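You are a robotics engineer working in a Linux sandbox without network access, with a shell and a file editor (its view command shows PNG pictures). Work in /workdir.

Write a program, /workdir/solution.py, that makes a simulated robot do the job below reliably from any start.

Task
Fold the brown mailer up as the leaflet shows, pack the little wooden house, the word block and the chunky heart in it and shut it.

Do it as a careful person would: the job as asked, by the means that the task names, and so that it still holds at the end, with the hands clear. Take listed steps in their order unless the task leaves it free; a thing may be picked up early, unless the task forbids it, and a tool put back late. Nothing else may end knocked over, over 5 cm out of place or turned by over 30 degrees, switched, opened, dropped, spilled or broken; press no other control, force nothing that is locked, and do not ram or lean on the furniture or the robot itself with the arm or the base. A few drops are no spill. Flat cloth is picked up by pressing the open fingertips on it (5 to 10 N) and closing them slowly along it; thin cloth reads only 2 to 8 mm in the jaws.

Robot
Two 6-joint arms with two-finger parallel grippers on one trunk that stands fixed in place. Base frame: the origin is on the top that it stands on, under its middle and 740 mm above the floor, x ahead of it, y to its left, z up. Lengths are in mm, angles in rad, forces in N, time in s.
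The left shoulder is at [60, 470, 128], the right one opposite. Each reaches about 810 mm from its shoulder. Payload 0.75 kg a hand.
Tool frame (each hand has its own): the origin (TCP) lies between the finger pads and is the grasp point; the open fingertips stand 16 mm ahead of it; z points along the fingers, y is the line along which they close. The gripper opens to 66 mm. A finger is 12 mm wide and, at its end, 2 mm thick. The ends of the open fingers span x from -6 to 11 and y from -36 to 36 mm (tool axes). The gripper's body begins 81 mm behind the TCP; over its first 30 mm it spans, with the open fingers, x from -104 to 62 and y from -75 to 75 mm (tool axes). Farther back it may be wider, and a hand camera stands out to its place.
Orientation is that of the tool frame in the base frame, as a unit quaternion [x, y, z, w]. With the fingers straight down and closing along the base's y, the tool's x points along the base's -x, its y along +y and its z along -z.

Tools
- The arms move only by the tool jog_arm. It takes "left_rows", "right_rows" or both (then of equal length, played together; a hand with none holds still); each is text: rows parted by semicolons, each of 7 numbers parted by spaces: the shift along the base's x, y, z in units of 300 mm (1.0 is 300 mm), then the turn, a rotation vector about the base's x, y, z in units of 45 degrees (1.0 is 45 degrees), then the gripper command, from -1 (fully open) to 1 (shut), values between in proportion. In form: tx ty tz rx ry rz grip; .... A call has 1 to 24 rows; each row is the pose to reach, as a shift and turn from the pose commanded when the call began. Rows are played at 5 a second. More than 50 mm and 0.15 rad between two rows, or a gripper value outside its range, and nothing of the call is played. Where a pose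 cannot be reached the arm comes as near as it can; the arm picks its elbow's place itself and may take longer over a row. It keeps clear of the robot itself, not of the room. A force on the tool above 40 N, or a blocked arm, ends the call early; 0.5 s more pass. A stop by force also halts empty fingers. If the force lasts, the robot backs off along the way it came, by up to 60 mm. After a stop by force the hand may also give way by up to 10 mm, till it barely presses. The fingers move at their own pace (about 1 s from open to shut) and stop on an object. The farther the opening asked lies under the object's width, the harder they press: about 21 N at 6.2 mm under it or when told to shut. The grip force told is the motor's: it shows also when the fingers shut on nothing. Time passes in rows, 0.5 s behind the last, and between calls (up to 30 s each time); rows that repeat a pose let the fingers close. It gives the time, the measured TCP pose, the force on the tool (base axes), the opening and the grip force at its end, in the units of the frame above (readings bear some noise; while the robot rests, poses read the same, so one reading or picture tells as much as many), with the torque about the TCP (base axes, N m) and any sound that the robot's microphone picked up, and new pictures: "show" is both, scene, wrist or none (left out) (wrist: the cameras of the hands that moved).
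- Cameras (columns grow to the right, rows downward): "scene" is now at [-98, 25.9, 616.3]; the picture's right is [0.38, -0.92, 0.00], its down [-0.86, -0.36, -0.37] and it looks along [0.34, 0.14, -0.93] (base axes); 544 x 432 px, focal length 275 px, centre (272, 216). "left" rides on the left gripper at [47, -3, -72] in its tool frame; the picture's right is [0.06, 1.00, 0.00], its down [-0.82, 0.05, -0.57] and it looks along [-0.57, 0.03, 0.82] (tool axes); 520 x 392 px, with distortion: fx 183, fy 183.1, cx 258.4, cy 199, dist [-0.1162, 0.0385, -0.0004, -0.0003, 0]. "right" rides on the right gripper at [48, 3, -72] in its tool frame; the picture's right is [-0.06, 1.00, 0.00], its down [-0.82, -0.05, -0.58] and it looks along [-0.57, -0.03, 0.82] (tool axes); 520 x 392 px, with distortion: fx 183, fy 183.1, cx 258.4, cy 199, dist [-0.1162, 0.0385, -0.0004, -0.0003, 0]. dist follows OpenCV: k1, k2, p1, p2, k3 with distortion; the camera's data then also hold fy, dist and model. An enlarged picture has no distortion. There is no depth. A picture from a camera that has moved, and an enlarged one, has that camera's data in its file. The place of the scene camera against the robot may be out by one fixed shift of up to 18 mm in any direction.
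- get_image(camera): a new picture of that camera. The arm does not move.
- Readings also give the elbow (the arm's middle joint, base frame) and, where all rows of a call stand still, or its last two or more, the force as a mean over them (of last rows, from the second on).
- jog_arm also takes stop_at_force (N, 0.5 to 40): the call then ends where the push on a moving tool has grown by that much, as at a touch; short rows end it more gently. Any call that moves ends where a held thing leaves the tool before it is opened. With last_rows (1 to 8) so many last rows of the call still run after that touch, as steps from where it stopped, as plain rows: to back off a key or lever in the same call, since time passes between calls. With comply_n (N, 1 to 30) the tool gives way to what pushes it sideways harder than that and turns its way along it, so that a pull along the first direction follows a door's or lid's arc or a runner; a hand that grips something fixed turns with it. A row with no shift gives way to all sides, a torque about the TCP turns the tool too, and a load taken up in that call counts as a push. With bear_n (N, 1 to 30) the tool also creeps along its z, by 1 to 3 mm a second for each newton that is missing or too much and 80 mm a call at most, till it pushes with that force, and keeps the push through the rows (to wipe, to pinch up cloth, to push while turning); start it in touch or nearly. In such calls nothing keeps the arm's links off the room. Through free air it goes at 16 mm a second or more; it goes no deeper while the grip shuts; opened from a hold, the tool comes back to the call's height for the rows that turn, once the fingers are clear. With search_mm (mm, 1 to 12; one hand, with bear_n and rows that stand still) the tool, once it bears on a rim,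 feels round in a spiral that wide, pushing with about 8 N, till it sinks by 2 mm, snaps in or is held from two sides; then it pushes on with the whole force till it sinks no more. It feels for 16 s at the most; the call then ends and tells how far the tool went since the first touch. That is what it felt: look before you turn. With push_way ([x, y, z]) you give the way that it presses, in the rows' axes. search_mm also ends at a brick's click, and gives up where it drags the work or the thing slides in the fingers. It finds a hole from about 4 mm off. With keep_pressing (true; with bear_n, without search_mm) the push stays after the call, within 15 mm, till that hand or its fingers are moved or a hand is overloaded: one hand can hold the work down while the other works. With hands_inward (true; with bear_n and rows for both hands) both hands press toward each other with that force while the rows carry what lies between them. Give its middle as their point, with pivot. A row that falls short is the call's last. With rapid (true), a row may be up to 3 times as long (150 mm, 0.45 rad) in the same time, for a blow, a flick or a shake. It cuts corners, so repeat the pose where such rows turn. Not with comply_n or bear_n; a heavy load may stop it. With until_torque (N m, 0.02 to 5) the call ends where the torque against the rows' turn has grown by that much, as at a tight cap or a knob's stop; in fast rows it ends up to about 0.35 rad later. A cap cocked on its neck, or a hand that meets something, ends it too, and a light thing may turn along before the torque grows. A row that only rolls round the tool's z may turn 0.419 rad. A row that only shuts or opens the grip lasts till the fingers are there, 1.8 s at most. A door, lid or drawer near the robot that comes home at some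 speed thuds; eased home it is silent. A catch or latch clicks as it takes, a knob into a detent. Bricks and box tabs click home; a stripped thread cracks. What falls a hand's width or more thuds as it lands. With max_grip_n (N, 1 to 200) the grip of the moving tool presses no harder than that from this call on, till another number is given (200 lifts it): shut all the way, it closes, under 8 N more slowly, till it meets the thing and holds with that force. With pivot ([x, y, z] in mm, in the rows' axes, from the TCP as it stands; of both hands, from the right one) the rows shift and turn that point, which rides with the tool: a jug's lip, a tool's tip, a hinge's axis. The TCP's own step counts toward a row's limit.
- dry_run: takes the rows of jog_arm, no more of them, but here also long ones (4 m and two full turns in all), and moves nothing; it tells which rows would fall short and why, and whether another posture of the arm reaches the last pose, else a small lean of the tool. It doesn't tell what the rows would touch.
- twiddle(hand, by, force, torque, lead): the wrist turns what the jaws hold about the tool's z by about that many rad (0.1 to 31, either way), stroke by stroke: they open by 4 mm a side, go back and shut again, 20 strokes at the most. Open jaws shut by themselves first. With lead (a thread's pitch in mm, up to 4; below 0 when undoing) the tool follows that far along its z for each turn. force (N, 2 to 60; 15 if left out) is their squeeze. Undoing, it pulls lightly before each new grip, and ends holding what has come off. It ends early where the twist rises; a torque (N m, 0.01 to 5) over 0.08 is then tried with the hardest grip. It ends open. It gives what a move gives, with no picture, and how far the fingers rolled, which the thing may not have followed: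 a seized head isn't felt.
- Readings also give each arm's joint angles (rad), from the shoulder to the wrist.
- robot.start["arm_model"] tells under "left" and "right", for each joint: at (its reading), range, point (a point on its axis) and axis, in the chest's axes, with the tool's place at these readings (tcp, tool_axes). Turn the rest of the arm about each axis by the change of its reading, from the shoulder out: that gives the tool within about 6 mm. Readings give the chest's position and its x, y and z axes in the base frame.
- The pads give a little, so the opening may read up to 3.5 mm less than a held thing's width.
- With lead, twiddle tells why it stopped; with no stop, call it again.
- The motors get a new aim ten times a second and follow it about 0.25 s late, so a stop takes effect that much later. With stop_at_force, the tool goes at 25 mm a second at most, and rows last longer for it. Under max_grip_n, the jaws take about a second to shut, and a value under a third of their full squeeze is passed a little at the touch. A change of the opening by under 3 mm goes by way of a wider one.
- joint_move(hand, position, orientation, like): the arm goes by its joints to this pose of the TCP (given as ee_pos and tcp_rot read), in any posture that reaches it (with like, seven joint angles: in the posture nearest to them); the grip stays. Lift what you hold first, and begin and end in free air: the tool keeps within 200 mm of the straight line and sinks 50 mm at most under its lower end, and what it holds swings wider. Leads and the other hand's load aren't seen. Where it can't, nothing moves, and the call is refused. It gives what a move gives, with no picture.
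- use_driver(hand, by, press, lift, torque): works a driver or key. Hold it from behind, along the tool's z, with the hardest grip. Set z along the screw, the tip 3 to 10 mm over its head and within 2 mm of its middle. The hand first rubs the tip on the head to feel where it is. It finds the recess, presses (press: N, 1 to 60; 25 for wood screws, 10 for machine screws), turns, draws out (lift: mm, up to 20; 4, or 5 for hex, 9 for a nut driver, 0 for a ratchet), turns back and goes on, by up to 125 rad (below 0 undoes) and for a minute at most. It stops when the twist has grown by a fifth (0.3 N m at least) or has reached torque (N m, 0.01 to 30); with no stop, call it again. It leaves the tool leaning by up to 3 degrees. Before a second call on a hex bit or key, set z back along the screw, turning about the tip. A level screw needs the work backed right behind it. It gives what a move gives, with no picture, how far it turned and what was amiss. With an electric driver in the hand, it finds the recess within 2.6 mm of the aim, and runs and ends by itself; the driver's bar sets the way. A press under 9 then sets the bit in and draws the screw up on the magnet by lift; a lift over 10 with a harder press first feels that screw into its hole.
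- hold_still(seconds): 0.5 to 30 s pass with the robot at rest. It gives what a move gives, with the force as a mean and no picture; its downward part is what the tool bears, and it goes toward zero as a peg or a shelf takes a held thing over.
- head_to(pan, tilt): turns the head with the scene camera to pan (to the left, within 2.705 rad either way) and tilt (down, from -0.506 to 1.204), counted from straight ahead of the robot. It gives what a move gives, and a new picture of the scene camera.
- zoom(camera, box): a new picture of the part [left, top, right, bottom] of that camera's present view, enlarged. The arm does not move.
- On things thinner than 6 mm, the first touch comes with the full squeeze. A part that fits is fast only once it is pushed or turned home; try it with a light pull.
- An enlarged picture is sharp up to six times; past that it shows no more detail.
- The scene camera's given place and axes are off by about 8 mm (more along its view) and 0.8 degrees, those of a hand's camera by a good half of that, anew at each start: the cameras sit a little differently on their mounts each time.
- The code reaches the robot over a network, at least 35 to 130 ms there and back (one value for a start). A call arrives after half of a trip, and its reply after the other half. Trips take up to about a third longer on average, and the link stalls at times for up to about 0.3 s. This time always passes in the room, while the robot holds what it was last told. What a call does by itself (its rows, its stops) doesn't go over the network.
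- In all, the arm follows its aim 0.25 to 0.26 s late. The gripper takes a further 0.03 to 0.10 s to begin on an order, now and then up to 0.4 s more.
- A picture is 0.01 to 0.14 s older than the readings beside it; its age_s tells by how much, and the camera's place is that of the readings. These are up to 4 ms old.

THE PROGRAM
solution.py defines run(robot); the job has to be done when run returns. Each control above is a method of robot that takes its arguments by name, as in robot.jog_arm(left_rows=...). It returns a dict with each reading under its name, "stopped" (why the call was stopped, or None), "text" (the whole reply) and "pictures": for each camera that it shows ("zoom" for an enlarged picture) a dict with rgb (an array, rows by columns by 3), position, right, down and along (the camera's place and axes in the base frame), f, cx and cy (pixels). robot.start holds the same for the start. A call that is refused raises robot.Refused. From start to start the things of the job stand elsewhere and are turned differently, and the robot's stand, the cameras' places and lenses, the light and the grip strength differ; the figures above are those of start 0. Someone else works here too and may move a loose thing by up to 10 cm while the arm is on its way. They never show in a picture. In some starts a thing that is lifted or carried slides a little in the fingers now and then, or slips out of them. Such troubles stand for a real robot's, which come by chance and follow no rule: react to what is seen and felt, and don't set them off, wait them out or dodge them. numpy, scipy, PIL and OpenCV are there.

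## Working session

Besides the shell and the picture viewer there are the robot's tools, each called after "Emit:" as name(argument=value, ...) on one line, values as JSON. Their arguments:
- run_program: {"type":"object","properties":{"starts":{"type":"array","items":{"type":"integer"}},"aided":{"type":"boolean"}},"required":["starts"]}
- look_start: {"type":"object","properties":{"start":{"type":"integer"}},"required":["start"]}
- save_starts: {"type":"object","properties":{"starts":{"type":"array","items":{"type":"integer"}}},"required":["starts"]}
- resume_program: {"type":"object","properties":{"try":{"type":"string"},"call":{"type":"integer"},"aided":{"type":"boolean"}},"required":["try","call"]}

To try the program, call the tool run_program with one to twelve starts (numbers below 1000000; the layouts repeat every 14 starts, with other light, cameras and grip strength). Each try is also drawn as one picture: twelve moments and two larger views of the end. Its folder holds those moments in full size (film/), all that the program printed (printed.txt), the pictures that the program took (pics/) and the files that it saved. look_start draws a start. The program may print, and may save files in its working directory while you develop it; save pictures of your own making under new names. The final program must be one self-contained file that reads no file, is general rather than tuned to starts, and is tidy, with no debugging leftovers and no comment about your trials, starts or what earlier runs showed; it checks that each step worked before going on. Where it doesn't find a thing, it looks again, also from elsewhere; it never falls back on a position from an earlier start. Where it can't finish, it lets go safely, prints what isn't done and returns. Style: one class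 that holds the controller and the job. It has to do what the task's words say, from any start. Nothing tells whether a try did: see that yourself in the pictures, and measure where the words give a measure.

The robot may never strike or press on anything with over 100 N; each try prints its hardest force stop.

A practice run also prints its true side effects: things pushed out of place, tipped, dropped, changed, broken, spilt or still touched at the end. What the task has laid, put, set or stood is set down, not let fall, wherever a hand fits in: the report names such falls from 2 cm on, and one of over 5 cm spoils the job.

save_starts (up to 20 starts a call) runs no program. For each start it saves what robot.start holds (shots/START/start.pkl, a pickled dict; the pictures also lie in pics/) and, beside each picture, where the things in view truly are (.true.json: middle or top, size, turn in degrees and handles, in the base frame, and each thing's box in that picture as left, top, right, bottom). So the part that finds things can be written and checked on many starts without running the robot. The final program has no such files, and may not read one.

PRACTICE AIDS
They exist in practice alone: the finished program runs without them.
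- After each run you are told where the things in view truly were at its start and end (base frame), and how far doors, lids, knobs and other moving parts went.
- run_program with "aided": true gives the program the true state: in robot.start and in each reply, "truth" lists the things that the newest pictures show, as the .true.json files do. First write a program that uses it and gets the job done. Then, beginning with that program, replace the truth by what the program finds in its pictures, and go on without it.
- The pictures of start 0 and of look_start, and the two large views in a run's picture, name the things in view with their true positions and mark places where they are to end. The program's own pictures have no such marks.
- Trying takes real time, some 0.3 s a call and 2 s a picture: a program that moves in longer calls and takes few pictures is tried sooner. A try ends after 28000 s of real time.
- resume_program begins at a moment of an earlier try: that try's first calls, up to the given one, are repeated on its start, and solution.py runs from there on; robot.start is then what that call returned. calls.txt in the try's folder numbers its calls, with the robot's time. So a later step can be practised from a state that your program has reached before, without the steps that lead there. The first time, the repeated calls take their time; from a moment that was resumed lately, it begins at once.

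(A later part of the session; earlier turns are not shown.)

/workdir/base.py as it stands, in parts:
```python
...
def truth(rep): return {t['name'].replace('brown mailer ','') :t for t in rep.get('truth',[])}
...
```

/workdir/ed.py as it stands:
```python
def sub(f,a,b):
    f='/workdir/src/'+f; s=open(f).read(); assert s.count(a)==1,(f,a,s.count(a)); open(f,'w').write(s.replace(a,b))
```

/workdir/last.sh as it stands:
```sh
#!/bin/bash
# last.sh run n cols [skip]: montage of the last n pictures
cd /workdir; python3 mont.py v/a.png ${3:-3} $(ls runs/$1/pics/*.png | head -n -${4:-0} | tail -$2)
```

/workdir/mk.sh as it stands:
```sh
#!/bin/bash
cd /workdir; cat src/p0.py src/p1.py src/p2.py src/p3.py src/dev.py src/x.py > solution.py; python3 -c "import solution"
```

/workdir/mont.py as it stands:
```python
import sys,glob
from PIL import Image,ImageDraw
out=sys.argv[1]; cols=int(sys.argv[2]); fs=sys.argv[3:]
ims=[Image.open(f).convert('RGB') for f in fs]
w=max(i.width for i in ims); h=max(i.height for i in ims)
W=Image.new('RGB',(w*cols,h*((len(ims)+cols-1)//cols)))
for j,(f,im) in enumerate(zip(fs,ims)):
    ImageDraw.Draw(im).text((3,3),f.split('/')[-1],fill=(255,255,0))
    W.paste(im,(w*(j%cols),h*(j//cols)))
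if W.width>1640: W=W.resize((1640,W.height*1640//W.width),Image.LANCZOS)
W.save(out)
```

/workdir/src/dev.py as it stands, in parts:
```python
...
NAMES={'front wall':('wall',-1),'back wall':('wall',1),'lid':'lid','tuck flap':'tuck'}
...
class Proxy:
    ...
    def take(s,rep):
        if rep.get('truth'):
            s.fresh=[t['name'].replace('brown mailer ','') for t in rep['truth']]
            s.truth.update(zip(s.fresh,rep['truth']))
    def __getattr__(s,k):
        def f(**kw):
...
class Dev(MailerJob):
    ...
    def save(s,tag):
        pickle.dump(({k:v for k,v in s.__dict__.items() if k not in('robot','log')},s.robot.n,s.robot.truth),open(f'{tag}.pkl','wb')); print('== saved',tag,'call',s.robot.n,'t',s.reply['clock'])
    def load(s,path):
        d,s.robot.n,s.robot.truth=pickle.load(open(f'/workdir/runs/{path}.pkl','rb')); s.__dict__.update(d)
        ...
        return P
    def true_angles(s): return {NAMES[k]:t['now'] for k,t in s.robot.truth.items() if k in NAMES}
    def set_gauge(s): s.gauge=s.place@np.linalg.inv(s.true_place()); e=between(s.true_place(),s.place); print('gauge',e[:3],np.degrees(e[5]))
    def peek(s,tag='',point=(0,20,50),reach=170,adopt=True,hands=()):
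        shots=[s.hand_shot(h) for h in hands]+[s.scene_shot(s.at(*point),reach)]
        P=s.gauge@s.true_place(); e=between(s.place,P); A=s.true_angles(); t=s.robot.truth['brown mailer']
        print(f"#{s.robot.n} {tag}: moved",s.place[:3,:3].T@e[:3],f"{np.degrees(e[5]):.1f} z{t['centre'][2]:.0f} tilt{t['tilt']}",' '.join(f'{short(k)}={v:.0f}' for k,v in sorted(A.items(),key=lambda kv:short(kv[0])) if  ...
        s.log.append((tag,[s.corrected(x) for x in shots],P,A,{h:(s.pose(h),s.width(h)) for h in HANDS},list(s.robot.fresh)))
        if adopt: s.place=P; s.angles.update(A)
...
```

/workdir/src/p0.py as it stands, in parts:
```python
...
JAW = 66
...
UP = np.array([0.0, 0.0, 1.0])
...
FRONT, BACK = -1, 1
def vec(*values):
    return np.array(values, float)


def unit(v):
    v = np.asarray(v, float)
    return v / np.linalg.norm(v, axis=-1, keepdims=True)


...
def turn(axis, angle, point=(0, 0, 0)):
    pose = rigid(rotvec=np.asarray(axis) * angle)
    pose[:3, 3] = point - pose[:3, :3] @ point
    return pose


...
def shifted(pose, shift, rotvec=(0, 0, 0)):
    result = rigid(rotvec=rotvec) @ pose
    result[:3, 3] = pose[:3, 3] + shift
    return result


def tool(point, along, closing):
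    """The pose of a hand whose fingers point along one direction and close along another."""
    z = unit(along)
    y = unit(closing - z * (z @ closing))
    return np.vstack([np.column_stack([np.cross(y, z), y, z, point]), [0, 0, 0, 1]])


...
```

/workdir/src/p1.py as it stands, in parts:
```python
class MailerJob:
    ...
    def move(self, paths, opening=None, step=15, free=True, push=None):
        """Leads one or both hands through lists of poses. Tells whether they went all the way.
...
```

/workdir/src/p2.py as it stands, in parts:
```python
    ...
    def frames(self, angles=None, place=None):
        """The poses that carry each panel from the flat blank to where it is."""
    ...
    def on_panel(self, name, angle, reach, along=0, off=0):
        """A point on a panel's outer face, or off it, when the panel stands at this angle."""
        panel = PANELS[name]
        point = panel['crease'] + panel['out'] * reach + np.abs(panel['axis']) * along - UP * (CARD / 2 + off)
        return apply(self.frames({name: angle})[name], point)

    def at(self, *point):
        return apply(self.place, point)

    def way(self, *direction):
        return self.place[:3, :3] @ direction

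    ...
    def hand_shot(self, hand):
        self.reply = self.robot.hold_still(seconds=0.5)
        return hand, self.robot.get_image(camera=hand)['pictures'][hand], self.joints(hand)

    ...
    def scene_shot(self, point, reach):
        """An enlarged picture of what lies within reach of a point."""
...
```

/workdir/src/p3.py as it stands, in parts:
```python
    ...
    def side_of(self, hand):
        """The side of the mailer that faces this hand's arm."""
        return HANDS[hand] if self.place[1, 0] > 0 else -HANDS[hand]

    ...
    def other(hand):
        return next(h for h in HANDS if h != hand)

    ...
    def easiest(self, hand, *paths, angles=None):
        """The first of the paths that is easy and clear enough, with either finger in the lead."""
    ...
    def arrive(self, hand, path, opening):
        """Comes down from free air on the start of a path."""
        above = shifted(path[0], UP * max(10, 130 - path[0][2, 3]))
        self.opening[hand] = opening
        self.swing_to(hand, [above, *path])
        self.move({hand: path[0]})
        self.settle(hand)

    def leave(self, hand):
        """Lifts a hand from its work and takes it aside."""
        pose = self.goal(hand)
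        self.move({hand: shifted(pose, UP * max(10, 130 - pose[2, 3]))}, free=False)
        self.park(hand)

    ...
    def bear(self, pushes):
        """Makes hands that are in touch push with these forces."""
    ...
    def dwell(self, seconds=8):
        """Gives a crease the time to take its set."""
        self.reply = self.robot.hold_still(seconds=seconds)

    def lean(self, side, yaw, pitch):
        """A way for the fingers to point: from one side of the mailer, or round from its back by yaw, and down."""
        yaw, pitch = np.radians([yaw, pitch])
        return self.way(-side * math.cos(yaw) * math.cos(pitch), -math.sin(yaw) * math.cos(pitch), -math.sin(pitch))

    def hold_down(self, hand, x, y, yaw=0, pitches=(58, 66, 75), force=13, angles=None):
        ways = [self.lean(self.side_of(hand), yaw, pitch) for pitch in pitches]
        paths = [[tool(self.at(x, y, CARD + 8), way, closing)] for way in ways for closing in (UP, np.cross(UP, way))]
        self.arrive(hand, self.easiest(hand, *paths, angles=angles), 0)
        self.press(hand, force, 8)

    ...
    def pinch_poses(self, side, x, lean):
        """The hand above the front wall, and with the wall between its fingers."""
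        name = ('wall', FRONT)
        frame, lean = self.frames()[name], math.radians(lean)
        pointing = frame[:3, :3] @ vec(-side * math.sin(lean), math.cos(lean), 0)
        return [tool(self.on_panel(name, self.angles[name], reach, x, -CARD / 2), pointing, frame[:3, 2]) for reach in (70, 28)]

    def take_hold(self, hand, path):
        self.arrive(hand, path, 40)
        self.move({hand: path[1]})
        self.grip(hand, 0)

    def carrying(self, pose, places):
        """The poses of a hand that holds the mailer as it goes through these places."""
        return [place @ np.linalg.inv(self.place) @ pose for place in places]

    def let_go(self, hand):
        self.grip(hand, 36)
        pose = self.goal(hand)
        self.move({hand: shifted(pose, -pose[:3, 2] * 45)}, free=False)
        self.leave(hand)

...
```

View /workdir/runs/029_start2/film.png

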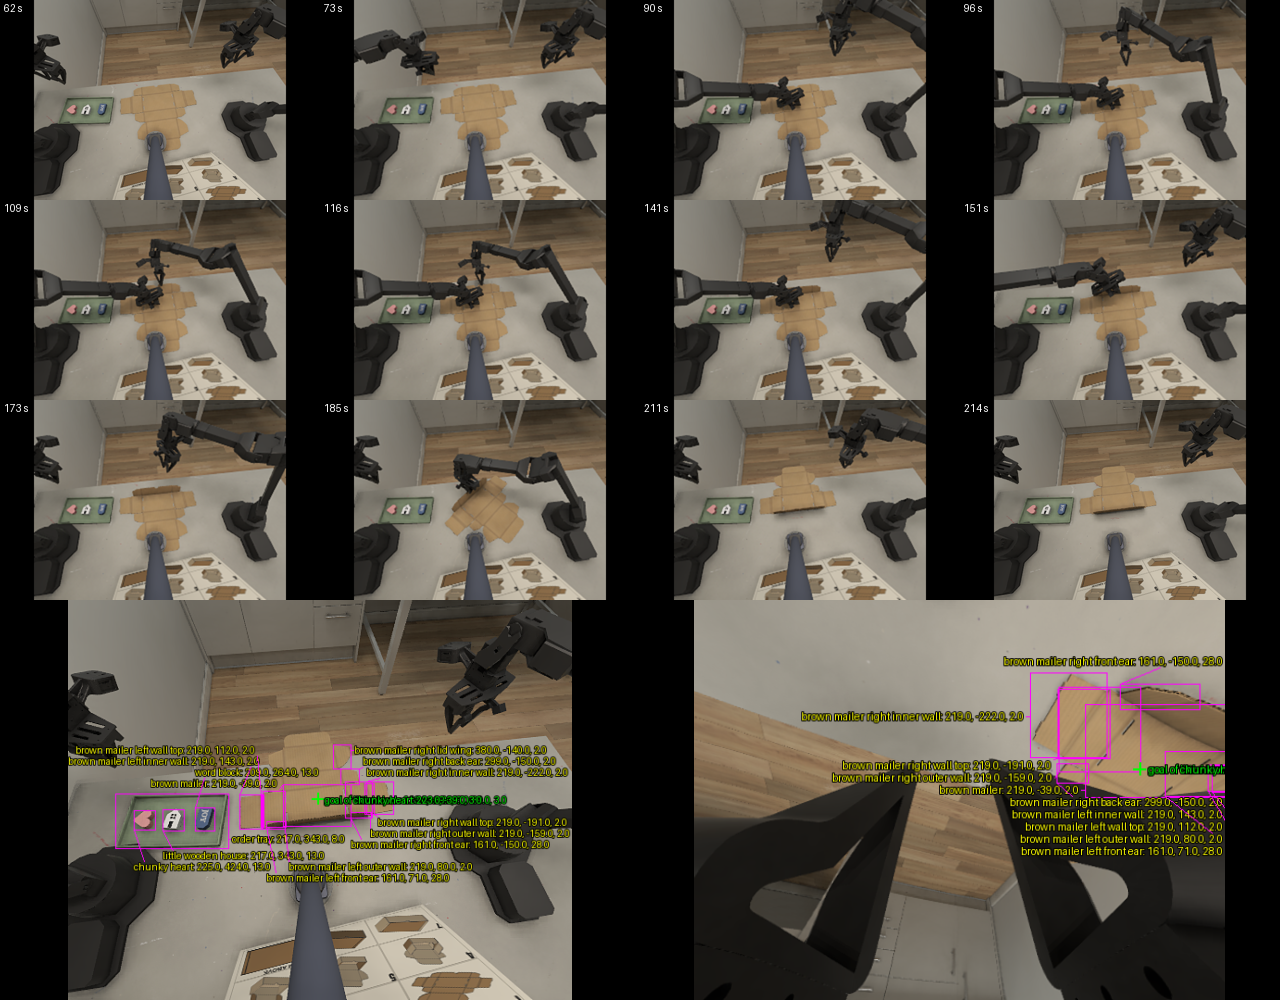

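```bash
cd /workdir
cat >> src/p3.py <<'EOF'

    def tilted(self, side, angle, fulcrum):
        """The mailer's place with one side raised."""
        return self.place @ turn(vec(0, -side, 0), math.radians(angle), vec(-side * fulcrum, 0, 0))

    def raise_back(self, hand):
        """One hand tilts the mailer, the other gets a finger under the back wall and swings it up."""
        name, side, helper = ('wall', BACK), self.side_of(hand), self.other(hand)
        pointing, x = self.lean(side, 0, 28), side * 68

        def poses(*places):
            result = []
            for angle, along, off in places:
                inward = self.frames({name: angle})[name][:3, 2]
                inward = unit(inward - pointing * (pointing @ inward))
                result.append(tool(self.on_panel(name, angle, 48, along, off) + inward * JAW / 2, pointing, inward))
            return result

        path = self.easiest(hand, poses((0, side * 165, -14), (0, x, -10), *((a, x, 0) for a in np.linspace(15, 108, 8))))
        grasps = [self.pinch_poses(-side, side * 20, lean) for lean in (25, 10)]
        grasp = self.easiest(helper, *(g + self.carrying(g[1], [self.tilted(side, 13, 130)]) for g in grasps))
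        self.take_hold(helper, grasp)
        self.move({helper: grasp[2]}, step=6); self.peek('tilted', adopt=False)
        self.arrive(hand, path, JAW)
        self.move({hand: path[1]}, step=10); self.peek('under', adopt=False)
        self.move({helper: grasp[1]}, step=6)
        self.let_go(helper); self.peek('down', adopt=False)
        self.hold_down(helper, -side * 15, -8, yaw=-30, pitches=(55, 63), angles={name: 105})
        self.move({hand: path[2:]}, step=8, free=False)
        self.dwell(); self.peek('up', adopt=False)
        self.move({hand: path[:4:-1] + [shifted(path[5], self.way(side * 100, 0, 30))]}, step=10, free=False)
        self.leave(hand)
        self.leave(helper)

    def bend_back(self, hand):
        """Pushes the back wall right over, while the other hand holds a side flap, clear of the lid."""
        name, side, helper = ('wall', BACK), self.side_of(hand), self.other(hand)
        now, x = self.angles[name], -side * 40
        self.hold_down(helper, -side * 118, -22, pitches=(48, 55), force=16, angles={name: 135})
        places = [(now, 70), (now, 12), *((a, 0) for a in np.linspace(now, 146, 8))]
        path = [tool(self.on_panel(name, a, 45, x, 0) - self.lean(side, 58, 26) * off, self.lean(side, 58, np.interp(a, (70, 130), (26, 55))), UP)
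                for a, off in places]
        path = [shifted(path[0], self.way(side * 150, 0, 10))] + path
        path = self.easiest(hand, path)
        self.arrive(hand, path, 0)
        self.move({hand: path[1:3]}); self.peek('behind', adopt=False)
        self.move({hand: path[3:]}, step=6, free=False)
        self.bear({hand: self.frames({name: 135})[name][:3, 2] * 7})
        self.dwell(); self.peek('over', adopt=False)
        self.move({hand: path[:3:-1] + path[1::-1]}, step=10, free=False)
        self.leave(hand)
        self.leave(helper)
EOF
cat > src/x.py <<'EOF'
def experiment(j):
    j.load('029_start2/turned'); self=j
    j.raise_back('right'); j.peek('rest'); j.save('raised')
    j.bend_back('right'); j.peek('rest'); j.save('back')
EOF
./mk.sh
```

```text
(no output)
```

Emit:
resume_program(try="runs/029_start2", call=101, aided=true)

```text
start 2: the program crashed; ended at 341 s after 42 calls; force stops 0; side effects: mailer left side is still touched; picture: runs/030_start2/film.png
truly, at the start (base frame, mm): brown mailer middle [222.0, -42.0, 2.0], turned 91.0 degrees; little wooden house middle [217.0, 343.0, 13.0], turned -102.0 degrees; brown mailer inside top [218.0, -42.0, 3.0], turned 91.0 degrees; word block middle [209.0, 264.0, 13.0], turned 169.0 degrees; chunky heart middle [225.0, 424.0, 13.0], turned -178.0 degrees; brown mailer front wall middle [303.0, -41.0, 2.0], turned to 0.0 degrees (shut 90.0, open 0.0); brown mailer right front ear middle [300.0, 70.0, 2.0], turned to -0.0 degrees (shut 90.0, open 0.0); brown mailer right outer wall middle [221.0, 78.0, 2.0], turned to -0.0 degrees (shut 90.0, open 0.0); brown mailer right wall top middle [220.0, 110.0, 2.0], turned to 0.0 degrees (shut 90.0, open 0.0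); brown mailer right inner wall middle [220.0, 141.0, 2.0], turned to 0.0 degrees (shut 90.0, open 0.0); brown mailer left front ear middle [303.0, -151.0, 2.0], turned to -0.0 degrees (shut 90.0, open 0.0); brown mailer back wall middle [141.0, -43.0, 2.0], turned to -0.0 degrees (shut 90.0, open 0.0); brown mailer right back ear middle [141.0, 68.0, 2.0], turned to 0.0 degrees (shut 90.0, open 0.0); brown mailer left outer wall middle [224.0, -161.0, 2.0], turned to -0.0 degrees (shut 90.0, open 0.0); brown mailer left wall top middle [224.0, -193.0, 2.0], turned to 0.0 degrees (shut 90.0, open 0.0); brown mailer left back ear middle [144.0, -153.0, 2.0], turned to 0.0 degrees (shut 90.0, open 0.0)
truly, at the end (base frame, mm): brown mailer middle [213.0, -34.0, 2.0], turned -93.0 degrees; little wooden house middle [217.0, 343.0, 13.0], turned -102.0 degrees; brown mailer inside top [217.0, -34.0, 3.0], turned -93.0 degrees; word block middle [209.0, 264.0, 13.0], turned 169.0 degrees; chunky heart middle [225.0, 424.0, 13.0], turned -178.0 degrees; brown mailer left outer wall middle [219.0, 85.0, 1.0], turned to -0.1 degrees (shut 90.0, open 0.0); brown mailer left wall top middle [220.0, 117.0, 2.0], turned to 1.1 degrees (shut 90.0, open 0.0); brown mailer left front ear middle [156.0, 79.0, 27.0], turned to -1.2 degrees (shut 90.0, open 0.0); brown mailer left inner wall middle [222.0, 148.0, 3.0], turned to 1.3 degrees (shut 90.0, open 0.0); brown mailer left back ear middle [288.0, 73.0, 22.0], turned to 1.1 degrees (shut 90.0, open 0.0); brown mailer front wall middle [151.0, -31.0, 28.0], turned to 70.4 degrees (shut 90.0, open 0.0); brown mailer back wall middle [284.0, -38.0, 23.0], turned to 48.3 degrees (shut 90.0, open 0.0); brown mailer left lid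 wing middle [342.0, 60.0, 83.0], turned to 1.2 degrees (shut 90.0, open 0.0); brown mailer lid middle [337.0, -40.0, 82.0], turned to 0.3 degrees (shut 90.0, open 0.0); brown mailer right front ear middle [146.0, -141.0, 27.0], turned to -0.0 degrees (shut 90.0, open 0.0); order tray middle [217.0, 343.0, 8.0], turned 174.0 degrees
truly, parts that move: brown mailer front wall turns from 90 (shut) to 0 (open) degrees: 0 at the start, 0 to 130.6 on the way, 70.4 at the end; brown mailer right front ear turns from 90 (shut) to 0 (open) degrees: -0 at the start, -0 to -0 on the way, -0 at the end; brown mailer right outer wall turns from 90 (shut) to 0 (open) degrees: -0 at the start, -0 to 1 on the way, 0 at the end; brown mailer right wall top turns from 90 (shut) to 0 (open) degrees: 0 at the start, 0 to 0 on the way, -0 at the end; brown mailer right inner wall turns from 90 (shut) to 0 (open) degrees: 0 at the start, 0 to 0 on the way, -0 at the end; brown mailer left front ear turns from 90 (shut) to 0 (open) degrees: -0 at the start, -3.1 to 0.4 on the way, -1.2 at the end; brown mailer back wall turns from 90 (shut) to 0 (open) degrees: -0 at the start, -0.3 to 93.3 on the way, 48.3 at the end; brown mailer right back ear turns from 90 (shut) to 0 (open) degrees: 0 at the start, 0 to 24 on the way, 9.2 at the end
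    easiest right ['0.2/18', '0.2/1'] 0
    easiest left ['0.6/8', '0.7/22', '0.5/27', '0.7/44'] 2
#108 tilted: moved [-4.3  0.4  0. ] -0.2 z29 tilt12 FW=77 o-=3 t-=5
#113 under: moved [-5.3  1.4  0. ] -0.3 z31 tilt12 FW=76 o-=3 t-=5
#120 down: moved [-3.8 -0.7  0. ] 1.3 z18 tilt7 FW=77 e+b=5 o-=3 t-=5
    easiest left ['0.5/-7', '0.5/-31', '0.5/-9', '0.5/-14', '0.3/-6', '0.3/-23', '0.3/-18', '0.4/-14'] 4
#130 up: moved [-5.3 -6.8  0. ] -2.5 z2 tilt0 BW=93 FW=71 e+b=9 e-f=-3 t-=5
#138 rest: moved [-5.3 -6.   0. ] -3.0 z2 tilt0 BW=93 FW=71 e+b=9 e-f=-3
== saved raised call 138 t 327.5
    easiest left ['0.4/22', '0.4/22'] 0
    easiest right ['0.3/-20', '0.4/-30'] 0
Traceback (most recent call last):
  File "solution.py", line 827, in run
    try: experiment(j)
         ~~~~~~~~~~^^^
  File "solution.py", line 833, in experiment
    j.bend_back('right'); j.peek('rest'); j.save('back')
    ~~~~~~~~~~~^^^^^^^^^
  File "solution.py", line 758, in bend_back
    path = self.easiest(hand, path)
  File "solution.py", line 592, in easiest
    raise Failed(f'the {hand} hand cannot reach its work')
<run_path>.Failed: the right hand cannot reach its work
```

```bash
cd /workdir && ./last.sh 030_start2 8 4
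```

```text
(no output)
```

View /workdir/v/a.png

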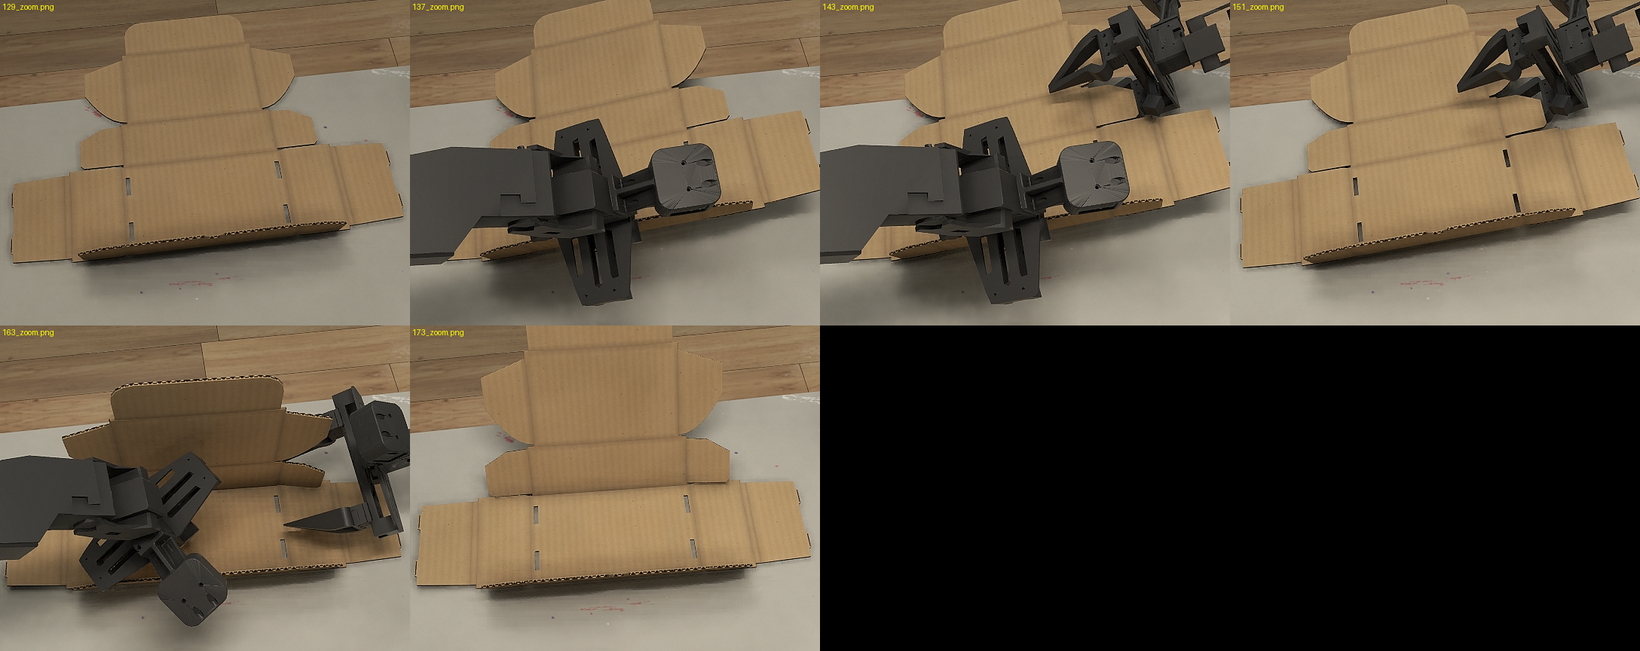

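```bash
cd /workdir && cat > e_.py <<'EOF'
from ed import sub
sub('dev.py',"    def true_angles(s): return {NAMES[k]:t['now'] for k,t in s.robot.truth.items() if k in NAMES}",
"    def true_angles(s): return {NAMES[k]:t['now'] for k,t in s.robot.truth.items() if k in NAMES and k in s.robot.fresh}")
sub('dev.py',"""    def peek(s,tag='',point=(0,20,50),reach=170,adopt=True,hands=()):
        shots=[s.hand_shot(h) for h in hands]+[s.scene_shot(s.at(*point),reach)]
""","""    def peek(s,tag='',point=(0,20,50),reach=170,adopt=True,hands=()):
        s.robot.fresh=[]; shots=[s.hand_shot(h) for h in hands]+[s.scene_shot(s.at(*point),reach)]
""")
sub('dev.py',"""            s.fresh=[t['name'].replace('brown mailer ','') for t in rep['truth']]
            s.truth.update(zip(s.fresh,rep['truth']))
""","""            new=[t['name'].replace('brown mailer ','') for t in rep['truth']]; s.fresh=s.fresh+new
            s.truth.update(zip(new,rep['truth']))
""")
sub('p3.py','''        path = self.easiest(hand, path)
        self.arrive(hand, path, 0)
''','''        path = self.easiest(hand, path, angles={name: 135})
        self.arrive(hand, path, 0)
''')
sub('p3.py','''        self.leave(hand)
        self.leave(helper)

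    def bend_back''','''        self.leave(hand)
        self.leave(helper)
        self.angles[name] = 48

    def bend_back''')
EOF
python3 e_.py
cat >> src/p3.py <<'EOF'
        self.angles[name] = 78

    def rebend_front(self, hand):
        """Pushes the standing front wall right over once more."""
        name, side, helper = ('wall', FRONT), self.side_of(hand), self.other(hand)
        now, x = self.angles[name], side * 45
        self.hold_down(helper, side * 5, 10, yaw=0, angles={name: 135})
        places = [(now, 15), *((a, 0) for a in np.linspace(now, 146, 6))]
        ways = [self.lean(side, yaw, pitch) for yaw, pitch in ((-55, 45), (-40, 45), (-25, 45))]
        path = self.easiest(hand, *([tool(self.on_panel(name, a, 45, x, off), way, closing) for a, off in places]
                                    for way in ways for closing in (UP, np.cross(UP, way))), angles={name: 135})
        self.arrive(hand, path, 0)
        self.move({hand: path[1:]}, step=6, free=False)
        self.bear({hand: self.frames({name: 135})[name][:3, 2] * 7})
        self.dwell(); self.peek('over', adopt=False)
        self.move({hand: path[::-1]}, step=10, free=False)
        self.leave(hand)
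        self.leave(helper)
        self.angles[name] = 80

    def fold_ear(self, hand, end, angle=138):
        """Sweeps an ear inward with the shut fingertips, low down, so that its wall stays as it is."""
        side = self.side_of(hand)
        name, wall = ('ear', side, end), ('wall', end)
        now = self.angles[name]

        def place(a, off):
            keep = self.angles[wall]
            self.angles[wall] = np.interp(a, (0, 30, 100, 140), (keep, 88, 88, keep))
            point = self.on_panel(name, a, 40, end * (52.5 + 18), off)
            self.angles[wall] = keep
            return point

        arc = [(now, 16), *((a, 3) for a in np.linspace(now, angle, 10))]
        path = [tool(place(a, off), self.lean(side, end * np.interp(a, (0, 60, 120), (50, 10, -35)), np.interp(a, (0, 60), (50, 55))), UP) for a, off in arc]
        path = self.easiest(hand, path, angles={name: 90})
        self.arrive(hand, path, 0)
        self.move({hand: path[1:5]}, step=6, free=False); self.peek('half', adopt=False)
        self.move({hand: path[5:]}, step=6, free=False)
        self.dwell(); self.peek('ear', adopt=False)
        self.move({hand: path[:5:-1] + [shifted(path[6], self.way(side * 25, 0, 10))]}, step=10, free=False)
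        self.leave(hand)
        self.angles[name] = 80
EOF
cat > src/x.py <<'EOF'
def experiment(j):
    j.load('030_start2/raised'); self=j; j.angles[('wall',1)]=48
    j.bend_back('right'); j.peek('rest'); j.save('back')
    j.rebend_front('right'); j.peek('rest'); j.save('walls')
    j.hold_down('left',-20,0)
    j.fold_ear('right',FRONT); j.peek('rest')
    j.fold_ear('right',BACK); j.leave('left'); j.peek('rest'); j.save('ears')
EOF
./mk.sh
```

```text
(no output)
```

Emit:
resume_program(try="runs/030_start2", call=138, aided=true)

```text
start 2: the program crashed; ended at 482 s after 52 calls; force stops 0; side effects: mailer is still touched; picture: runs/031_start2/film.png
truly, at the start (base frame, mm): brown mailer middle [222.0, -42.0, 2.0], turned 91.0 degrees; little wooden house middle [217.0, 343.0, 13.0], turned -102.0 degrees; brown mailer inside top [218.0, -42.0, 3.0], turned 91.0 degrees; word block middle [209.0, 264.0, 13.0], turned 169.0 degrees; chunky heart middle [225.0, 424.0, 13.0], turned -178.0 degrees; brown mailer front wall middle [303.0, -41.0, 2.0], turned to 0.0 degrees (shut 90.0, open 0.0); brown mailer right front ear middle [300.0, 70.0, 2.0], turned to -0.0 degrees (shut 90.0, open 0.0); brown mailer right outer wall middle [221.0, 78.0, 2.0], turned to -0.0 degrees (shut 90.0, open 0.0); brown mailer right wall top middle [220.0, 110.0, 2.0], turned to 0.0 degrees (shut 90.0, open 0.0); brown mailer right inner wall middle [220.0, 141.0, 2.0], turned to 0.0 degrees (shut 90.0, open 0.0); brown mailer left front ear middle [303.0, -151.0, 2.0], turned to -0.0 degrees (shut 90.0, open 0.0); brown mailer back wall middle [141.0, -43.0, 2.0], turned to -0.0 degrees (shut 90.0, open 0.0); brown mailer right back ear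 middle [141.0, 68.0, 2.0], turned to 0.0 degrees (shut 90.0, open 0.0); brown mailer left outer wall middle [224.0, -161.0, 2.0], turned to -0.0 degrees (shut 90.0, open 0.0); brown mailer left wall top middle [224.0, -193.0, 2.0], turned to 0.0 degrees (shut 90.0, open 0.0); brown mailer left back ear middle [144.0, -153.0, 2.0], turned to 0.0 degrees (shut 90.0, open 0.0)
truly, at the end (base frame, mm): brown mailer middle [157.0, 9.0, 2.0], turned -87.0 degrees; little wooden house middle [218.0, 350.0, 13.0], turned -102.0 degrees; brown mailer inside top [161.0, 9.0, 3.0], turned -87.0 degrees; word block middle [209.0, 271.0, 13.0], turned 169.0 degrees; chunky heart middle [227.0, 431.0, 13.0], turned -178.0 degrees; brown mailer front wall middle [102.0, 6.0, 30.0], turned to 84.2 degrees (shut 90.0, open 0.0); brown mailer back wall middle [229.0, 12.0, 23.0], turned to 49.1 degrees (shut 90.0, open 0.0); brown mailer left outer wall middle [151.0, 128.0, 2.0], turned to 0.4 degrees (shut 90.0, open 0.0); brown mailer left front ear middle [96.0, 116.0, 28.0], turned to -1.3 degrees (shut 90.0, open 0.0); brown mailer left back ear middle [222.0, 122.0, 22.0], turned to -1.3 degrees (shut 90.0, open 0.0); brown mailer left wall top middle [150.0, 160.0, 2.0], turned to 0.7 degrees (shut 90.0, open 0.0); brown mailer lid middle [280.0, 15.0, 84.0], turned to 0.8 degrees (shut 90.0, open 0.0); brown mailer right outer wall middle [163.0, -111.0, 2.0], turned to 0.0 degrees (shut 90.0, open 0.0); brown mailer right front ear middle [107.0, -104.0, 28.0], turned to -1.3 degrees (shut 90.0, open 0.0); brown mailer right back ear middle [230.0, -98.0, 24.0], turned to 8.8 degrees (shut 90.0, open 0.0); brown mailer left inner wall middle [148.0, 191.0, 3.0], turned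 to 0.7 degrees (shut 90.0, open 0.0)
truly, parts that move: brown mailer front wall turns from 90 (shut) to 0 (open) degrees: 0 at the start, 0 to 141.6 on the way, 84.2 at the end; brown mailer right front ear turns from 90 (shut) to 0 (open) degrees: -0 at the start, -14.2 to -0 on the way, -1.3 at the end; brown mailer right outer wall turns from 90 (shut) to 0 (open) degrees: -0 at the start, -0 to 0.2 on the way, 0 at the end; brown mailer right wall top turns from 90 (shut) to 0 (open) degrees: 0 at the start, 0 to 0 on the way, -0 at the end; brown mailer right inner wall turns from 90 (shut) to 0 (open) degrees: 0 at the start, -0.1 to 0 on the way, -0.1 at the end; brown mailer left front ear turns from 90 (shut) to 0 (open) degrees: -0 at the start, -14.2 to 0.3 on the way, -1.3 at the end; brown mailer back wall turns from 90 (shut) to 0 (open) degrees: -0 at the start, -0.4 to 94.8 on the way, 49.1 at the end; brown mailer right back ear turns from 90 (shut) to 0 (open) degrees: 0 at the start, 0 to 23.4 on the way, 8.8 at the end
    easiest left ['0.4/22', '0.4/22'] 0
    easiest right ['0.3/10', '0.7/10'] 0
#152 behind: moved [-6.6  9.4  0. ] 6.1 z4 tilt2 BW=54 FW=70 o-=2 tuck=-7
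   >> 153 stopped in row 3 (right hand): the arm was blocked; the commanded pose is now the measured one
   STOP 153 stopped in row 3 (right hand): the arm was blocked; the commanded pose is now the measured one
#156 over: moved [-21.5 -48.1   0. ] 10.7 z2 tilt0 BW=47 e+b=9
   >> 157 stopped in row 21 (right hand): the arm was blocked; the commanded pose is now the measured one
   STOP 157 stopped in row 21 (right hand): the arm was blocked; the commanded pose is now the measured one
#164 rest: moved [-39.9 -60.2   0. ] 4.9 z2 tilt0 e+b=9
== saved back call 164 t 398.3
    easiest left ['0.5/-8', '0.5/-23', '0.5/-13', '0.5/-13', '0.5/-7', '0.3/-25', '0.3/-11', '0.4/-11', '0.5/-6', '0.3/-26', '0.3/-10', '0.6/-10'] 8
    easiest right ['1000.0/25', '1000.0/25', '1000.1/23', '1000.0/12', '1000.0/24', '1000.0/24', '3.5/22', '3.5/11', '1.1/22', '1000.0/22', '0.7/18', '0.8/10'] 10
#178 over: moved [-0.3  2.4  0. ] 0.9 z2 tilt0 BW=50 FW=142 e+b=9 e+f=-14 e-f=-14
#185 rest: moved [-0.6  2.   0. ] 1.2 z2 tilt0 e+b=9
== saved walls call 185 t 465.9
    easiest left ['0.6/1', '0.6/-31', '0.6/-3', '0.6/-3', '0.4/3', '0.4/-29', '0.3/-2', '0.4/-2', '0.5/4', '0.3/-28', '0.3/-0', '0.7/-0'] 8
    easiest right ['1000.1/-30', '1000.1/-0'] 1
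Traceback (most recent call last):
  File "solution.py", line 871, in run
    try: experiment(j)
         ~~~~~~~~~~^^^
  File "solution.py", line 879, in experiment
    j.fold_ear('right',FRONT); j.peek('rest')
    ~~~~~~~~~~^^^^^^^^^^^^^^^
  File "solution.py", line 803, in fold_ear
    path = self.easiest(hand, path, angles={name: 90})
  File "solution.py", line 592, in easiest
    raise Failed(f'the {hand} hand cannot reach its work')
<run_path>.Failed: the right hand cannot reach its work
```

```bash
cd /workdir && ./last.sh 031_start2 12 4
```

```text
(no output)
```

View /workdir/v/a.png

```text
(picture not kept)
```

```bash
cd /workdir && awk '/^--- 15[0-7] /{p=1} /^--- 158 /{p=0} p' runs/031*/replies.txt | grep -v -E '^(left|chest|head|right joints|right_grip|right_width|right_wrist)' | cut -c1-200; ls runs/031*/film
```

```text
--- 150 jog_arm {'right_rows': '0.00632 0.02986 0.00433 0.00417 -0.00811 -0.00180 1.00000;0.01179 0.05999 0.00906 0.00881 -0.01576 -0.00356 1.00000;0.01324 0.08297 0.00811 0.00947 -0.01566 -0.00395 1.
clock: 359.0
right_ee_pos: [375.3, -45.6, 78.9]
right_tcp_rot: [-0.389, 0.756, 0.489, -0.196]
right_ft_force: [19.7, -9.2, 12.0]
right_joint angles: [0.599, 0.862, 0.0, 1.084, 1.049, 1.621, -0.545]
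right_elbow: [278.8, -321.3, 278.1]
--- 151 jog_arm {'right_rows': '-0.01664 0.01345 -0.00006 0.00518 -0.00616 0.00009 1.00000;-0.03342 0.02654 -0.00018 0.01022 -0.01238 0.00016 1.00000;-0.05055 0.03967 -0.00701 0.01237 -0.01427 0.00026
clock: 360.8
right_ee_pos: [377.7, -38.3, 81.0]
right_tcp_rot: [-0.365, 0.766, 0.503, -0.165]
right_ft_force: [24.3, -17.8, 19.5]
right_joint angles: [0.599, 0.822, 0.0, 1.161, 1.091, 1.529, -0.567]
right_elbow: [273.6, -321.4, 288.4]
--- 152 zoom {'camera': 'scene', 'box': [178, 138, 352, 276]}
3.13 times; it has an f, cx and cy of its own
--- 153 jog_arm {'right_rows': '-0.04616 0.01946 -0.02952 -0.01704 0.00778 0.03402 1.00000;-0.09308 0.03715 -0.05894 -0.03431 0.01504 0.06819 1.00000;-0.14070 0.05304 -0.08826 -0.05179 0.02178 0.10252
clock: 362.1
right_ee_pos: [377.5, -39.3, 80.0]
right_tcp_rot: [-0.366, 0.766, 0.503, -0.164]
right_ft_force: [-2.7, -3.2, 0.6]
right_joint angles: [0.599, 0.819, 0.0, 1.169, 1.091, 1.525, -0.574]
right_elbow: [272.6, -323.5, 285.6]
stops so far: 1
stopped in row 3 (right hand): the arm was blocked; the commanded pose is now the measured one
--- 154 jog_arm {'right_rows': '-0.05723 0.02667 -0.03055 -0.02545 0.00837 0.05550 1.00000;-0.11535 0.05066 -0.06074 -0.05109 0.01597 0.11124 1.00000;-0.17423 0.07195 -0.09057 -0.07691 0.02281 0.16721
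clock: 363.3
right_ee_pos: [331.7, -18.2, 65.7]
right_tcp_rot: [-0.405, 0.754, 0.476, -0.203]
right_ft_force: [1.8, -1.5, 2.5]
right_joint angles: [0.695, 0.831, 0.0, 1.182, 1.051, 1.532, -0.571]
right_elbow: [261.6, -300.5, 286.5]
stops so far: 1
--- 155 hold_still {'seconds': 8}
clock: 371.9
right_ee_pos: [330.5, -19.8, 63.1]
right_tcp_rot: [-0.404, 0.754, 0.476, -0.206]
right_ft_force: [2.3, -1.7, 3.7]
right_mean force: [2.2, -1.19, 3.6]
right_joint angles: [0.693, 0.833, 0.0, 1.187, 1.051, 1.534, -0.572]
right_elbow: [262.9, -301.2, 283.5]
stops so far: 1
--- 156 zoom {'camera': 'scene', 'box': [178, 138, 352, 276]}
3.13 times; it has an f, cx and cy of its own
--- 157 jog_arm {'right_rows': '0.01604 0.00356 0.04025 0.02024 -0.03657 -0.02851 1.00000;0.03151 0.00611 0.08094 0.04061 -0.07292 -0.05721 1.00000;0.01694 0.00923 0.07645 0.02662 -0.08819 -0.05233 1.
clock: 376.7
right_ee_pos: [328.9, -29.4, 77.9]
right_tcp_rot: [-0.406, 0.823, 0.382, -0.107]
right_ft_force: [-6.8, -4.4, 1.0]
right_joint angles: [0.737, 0.614, 0.0, 1.382, 0.862, 1.281, -0.501]
right_elbow: [222.7, -322.2, 340.6]
stops so far: 2
stopped in row 21 (right hand): the arm was blocked; the commanded pose is now the measured one
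00_214s.png
01_226s.png
02_252s.png
03_267s.png
04_285s.png
05_323s.png
06_340s.png
07_379s.png
08_404s.png
09_425s.png
10_476s.png
11_482s.png
```

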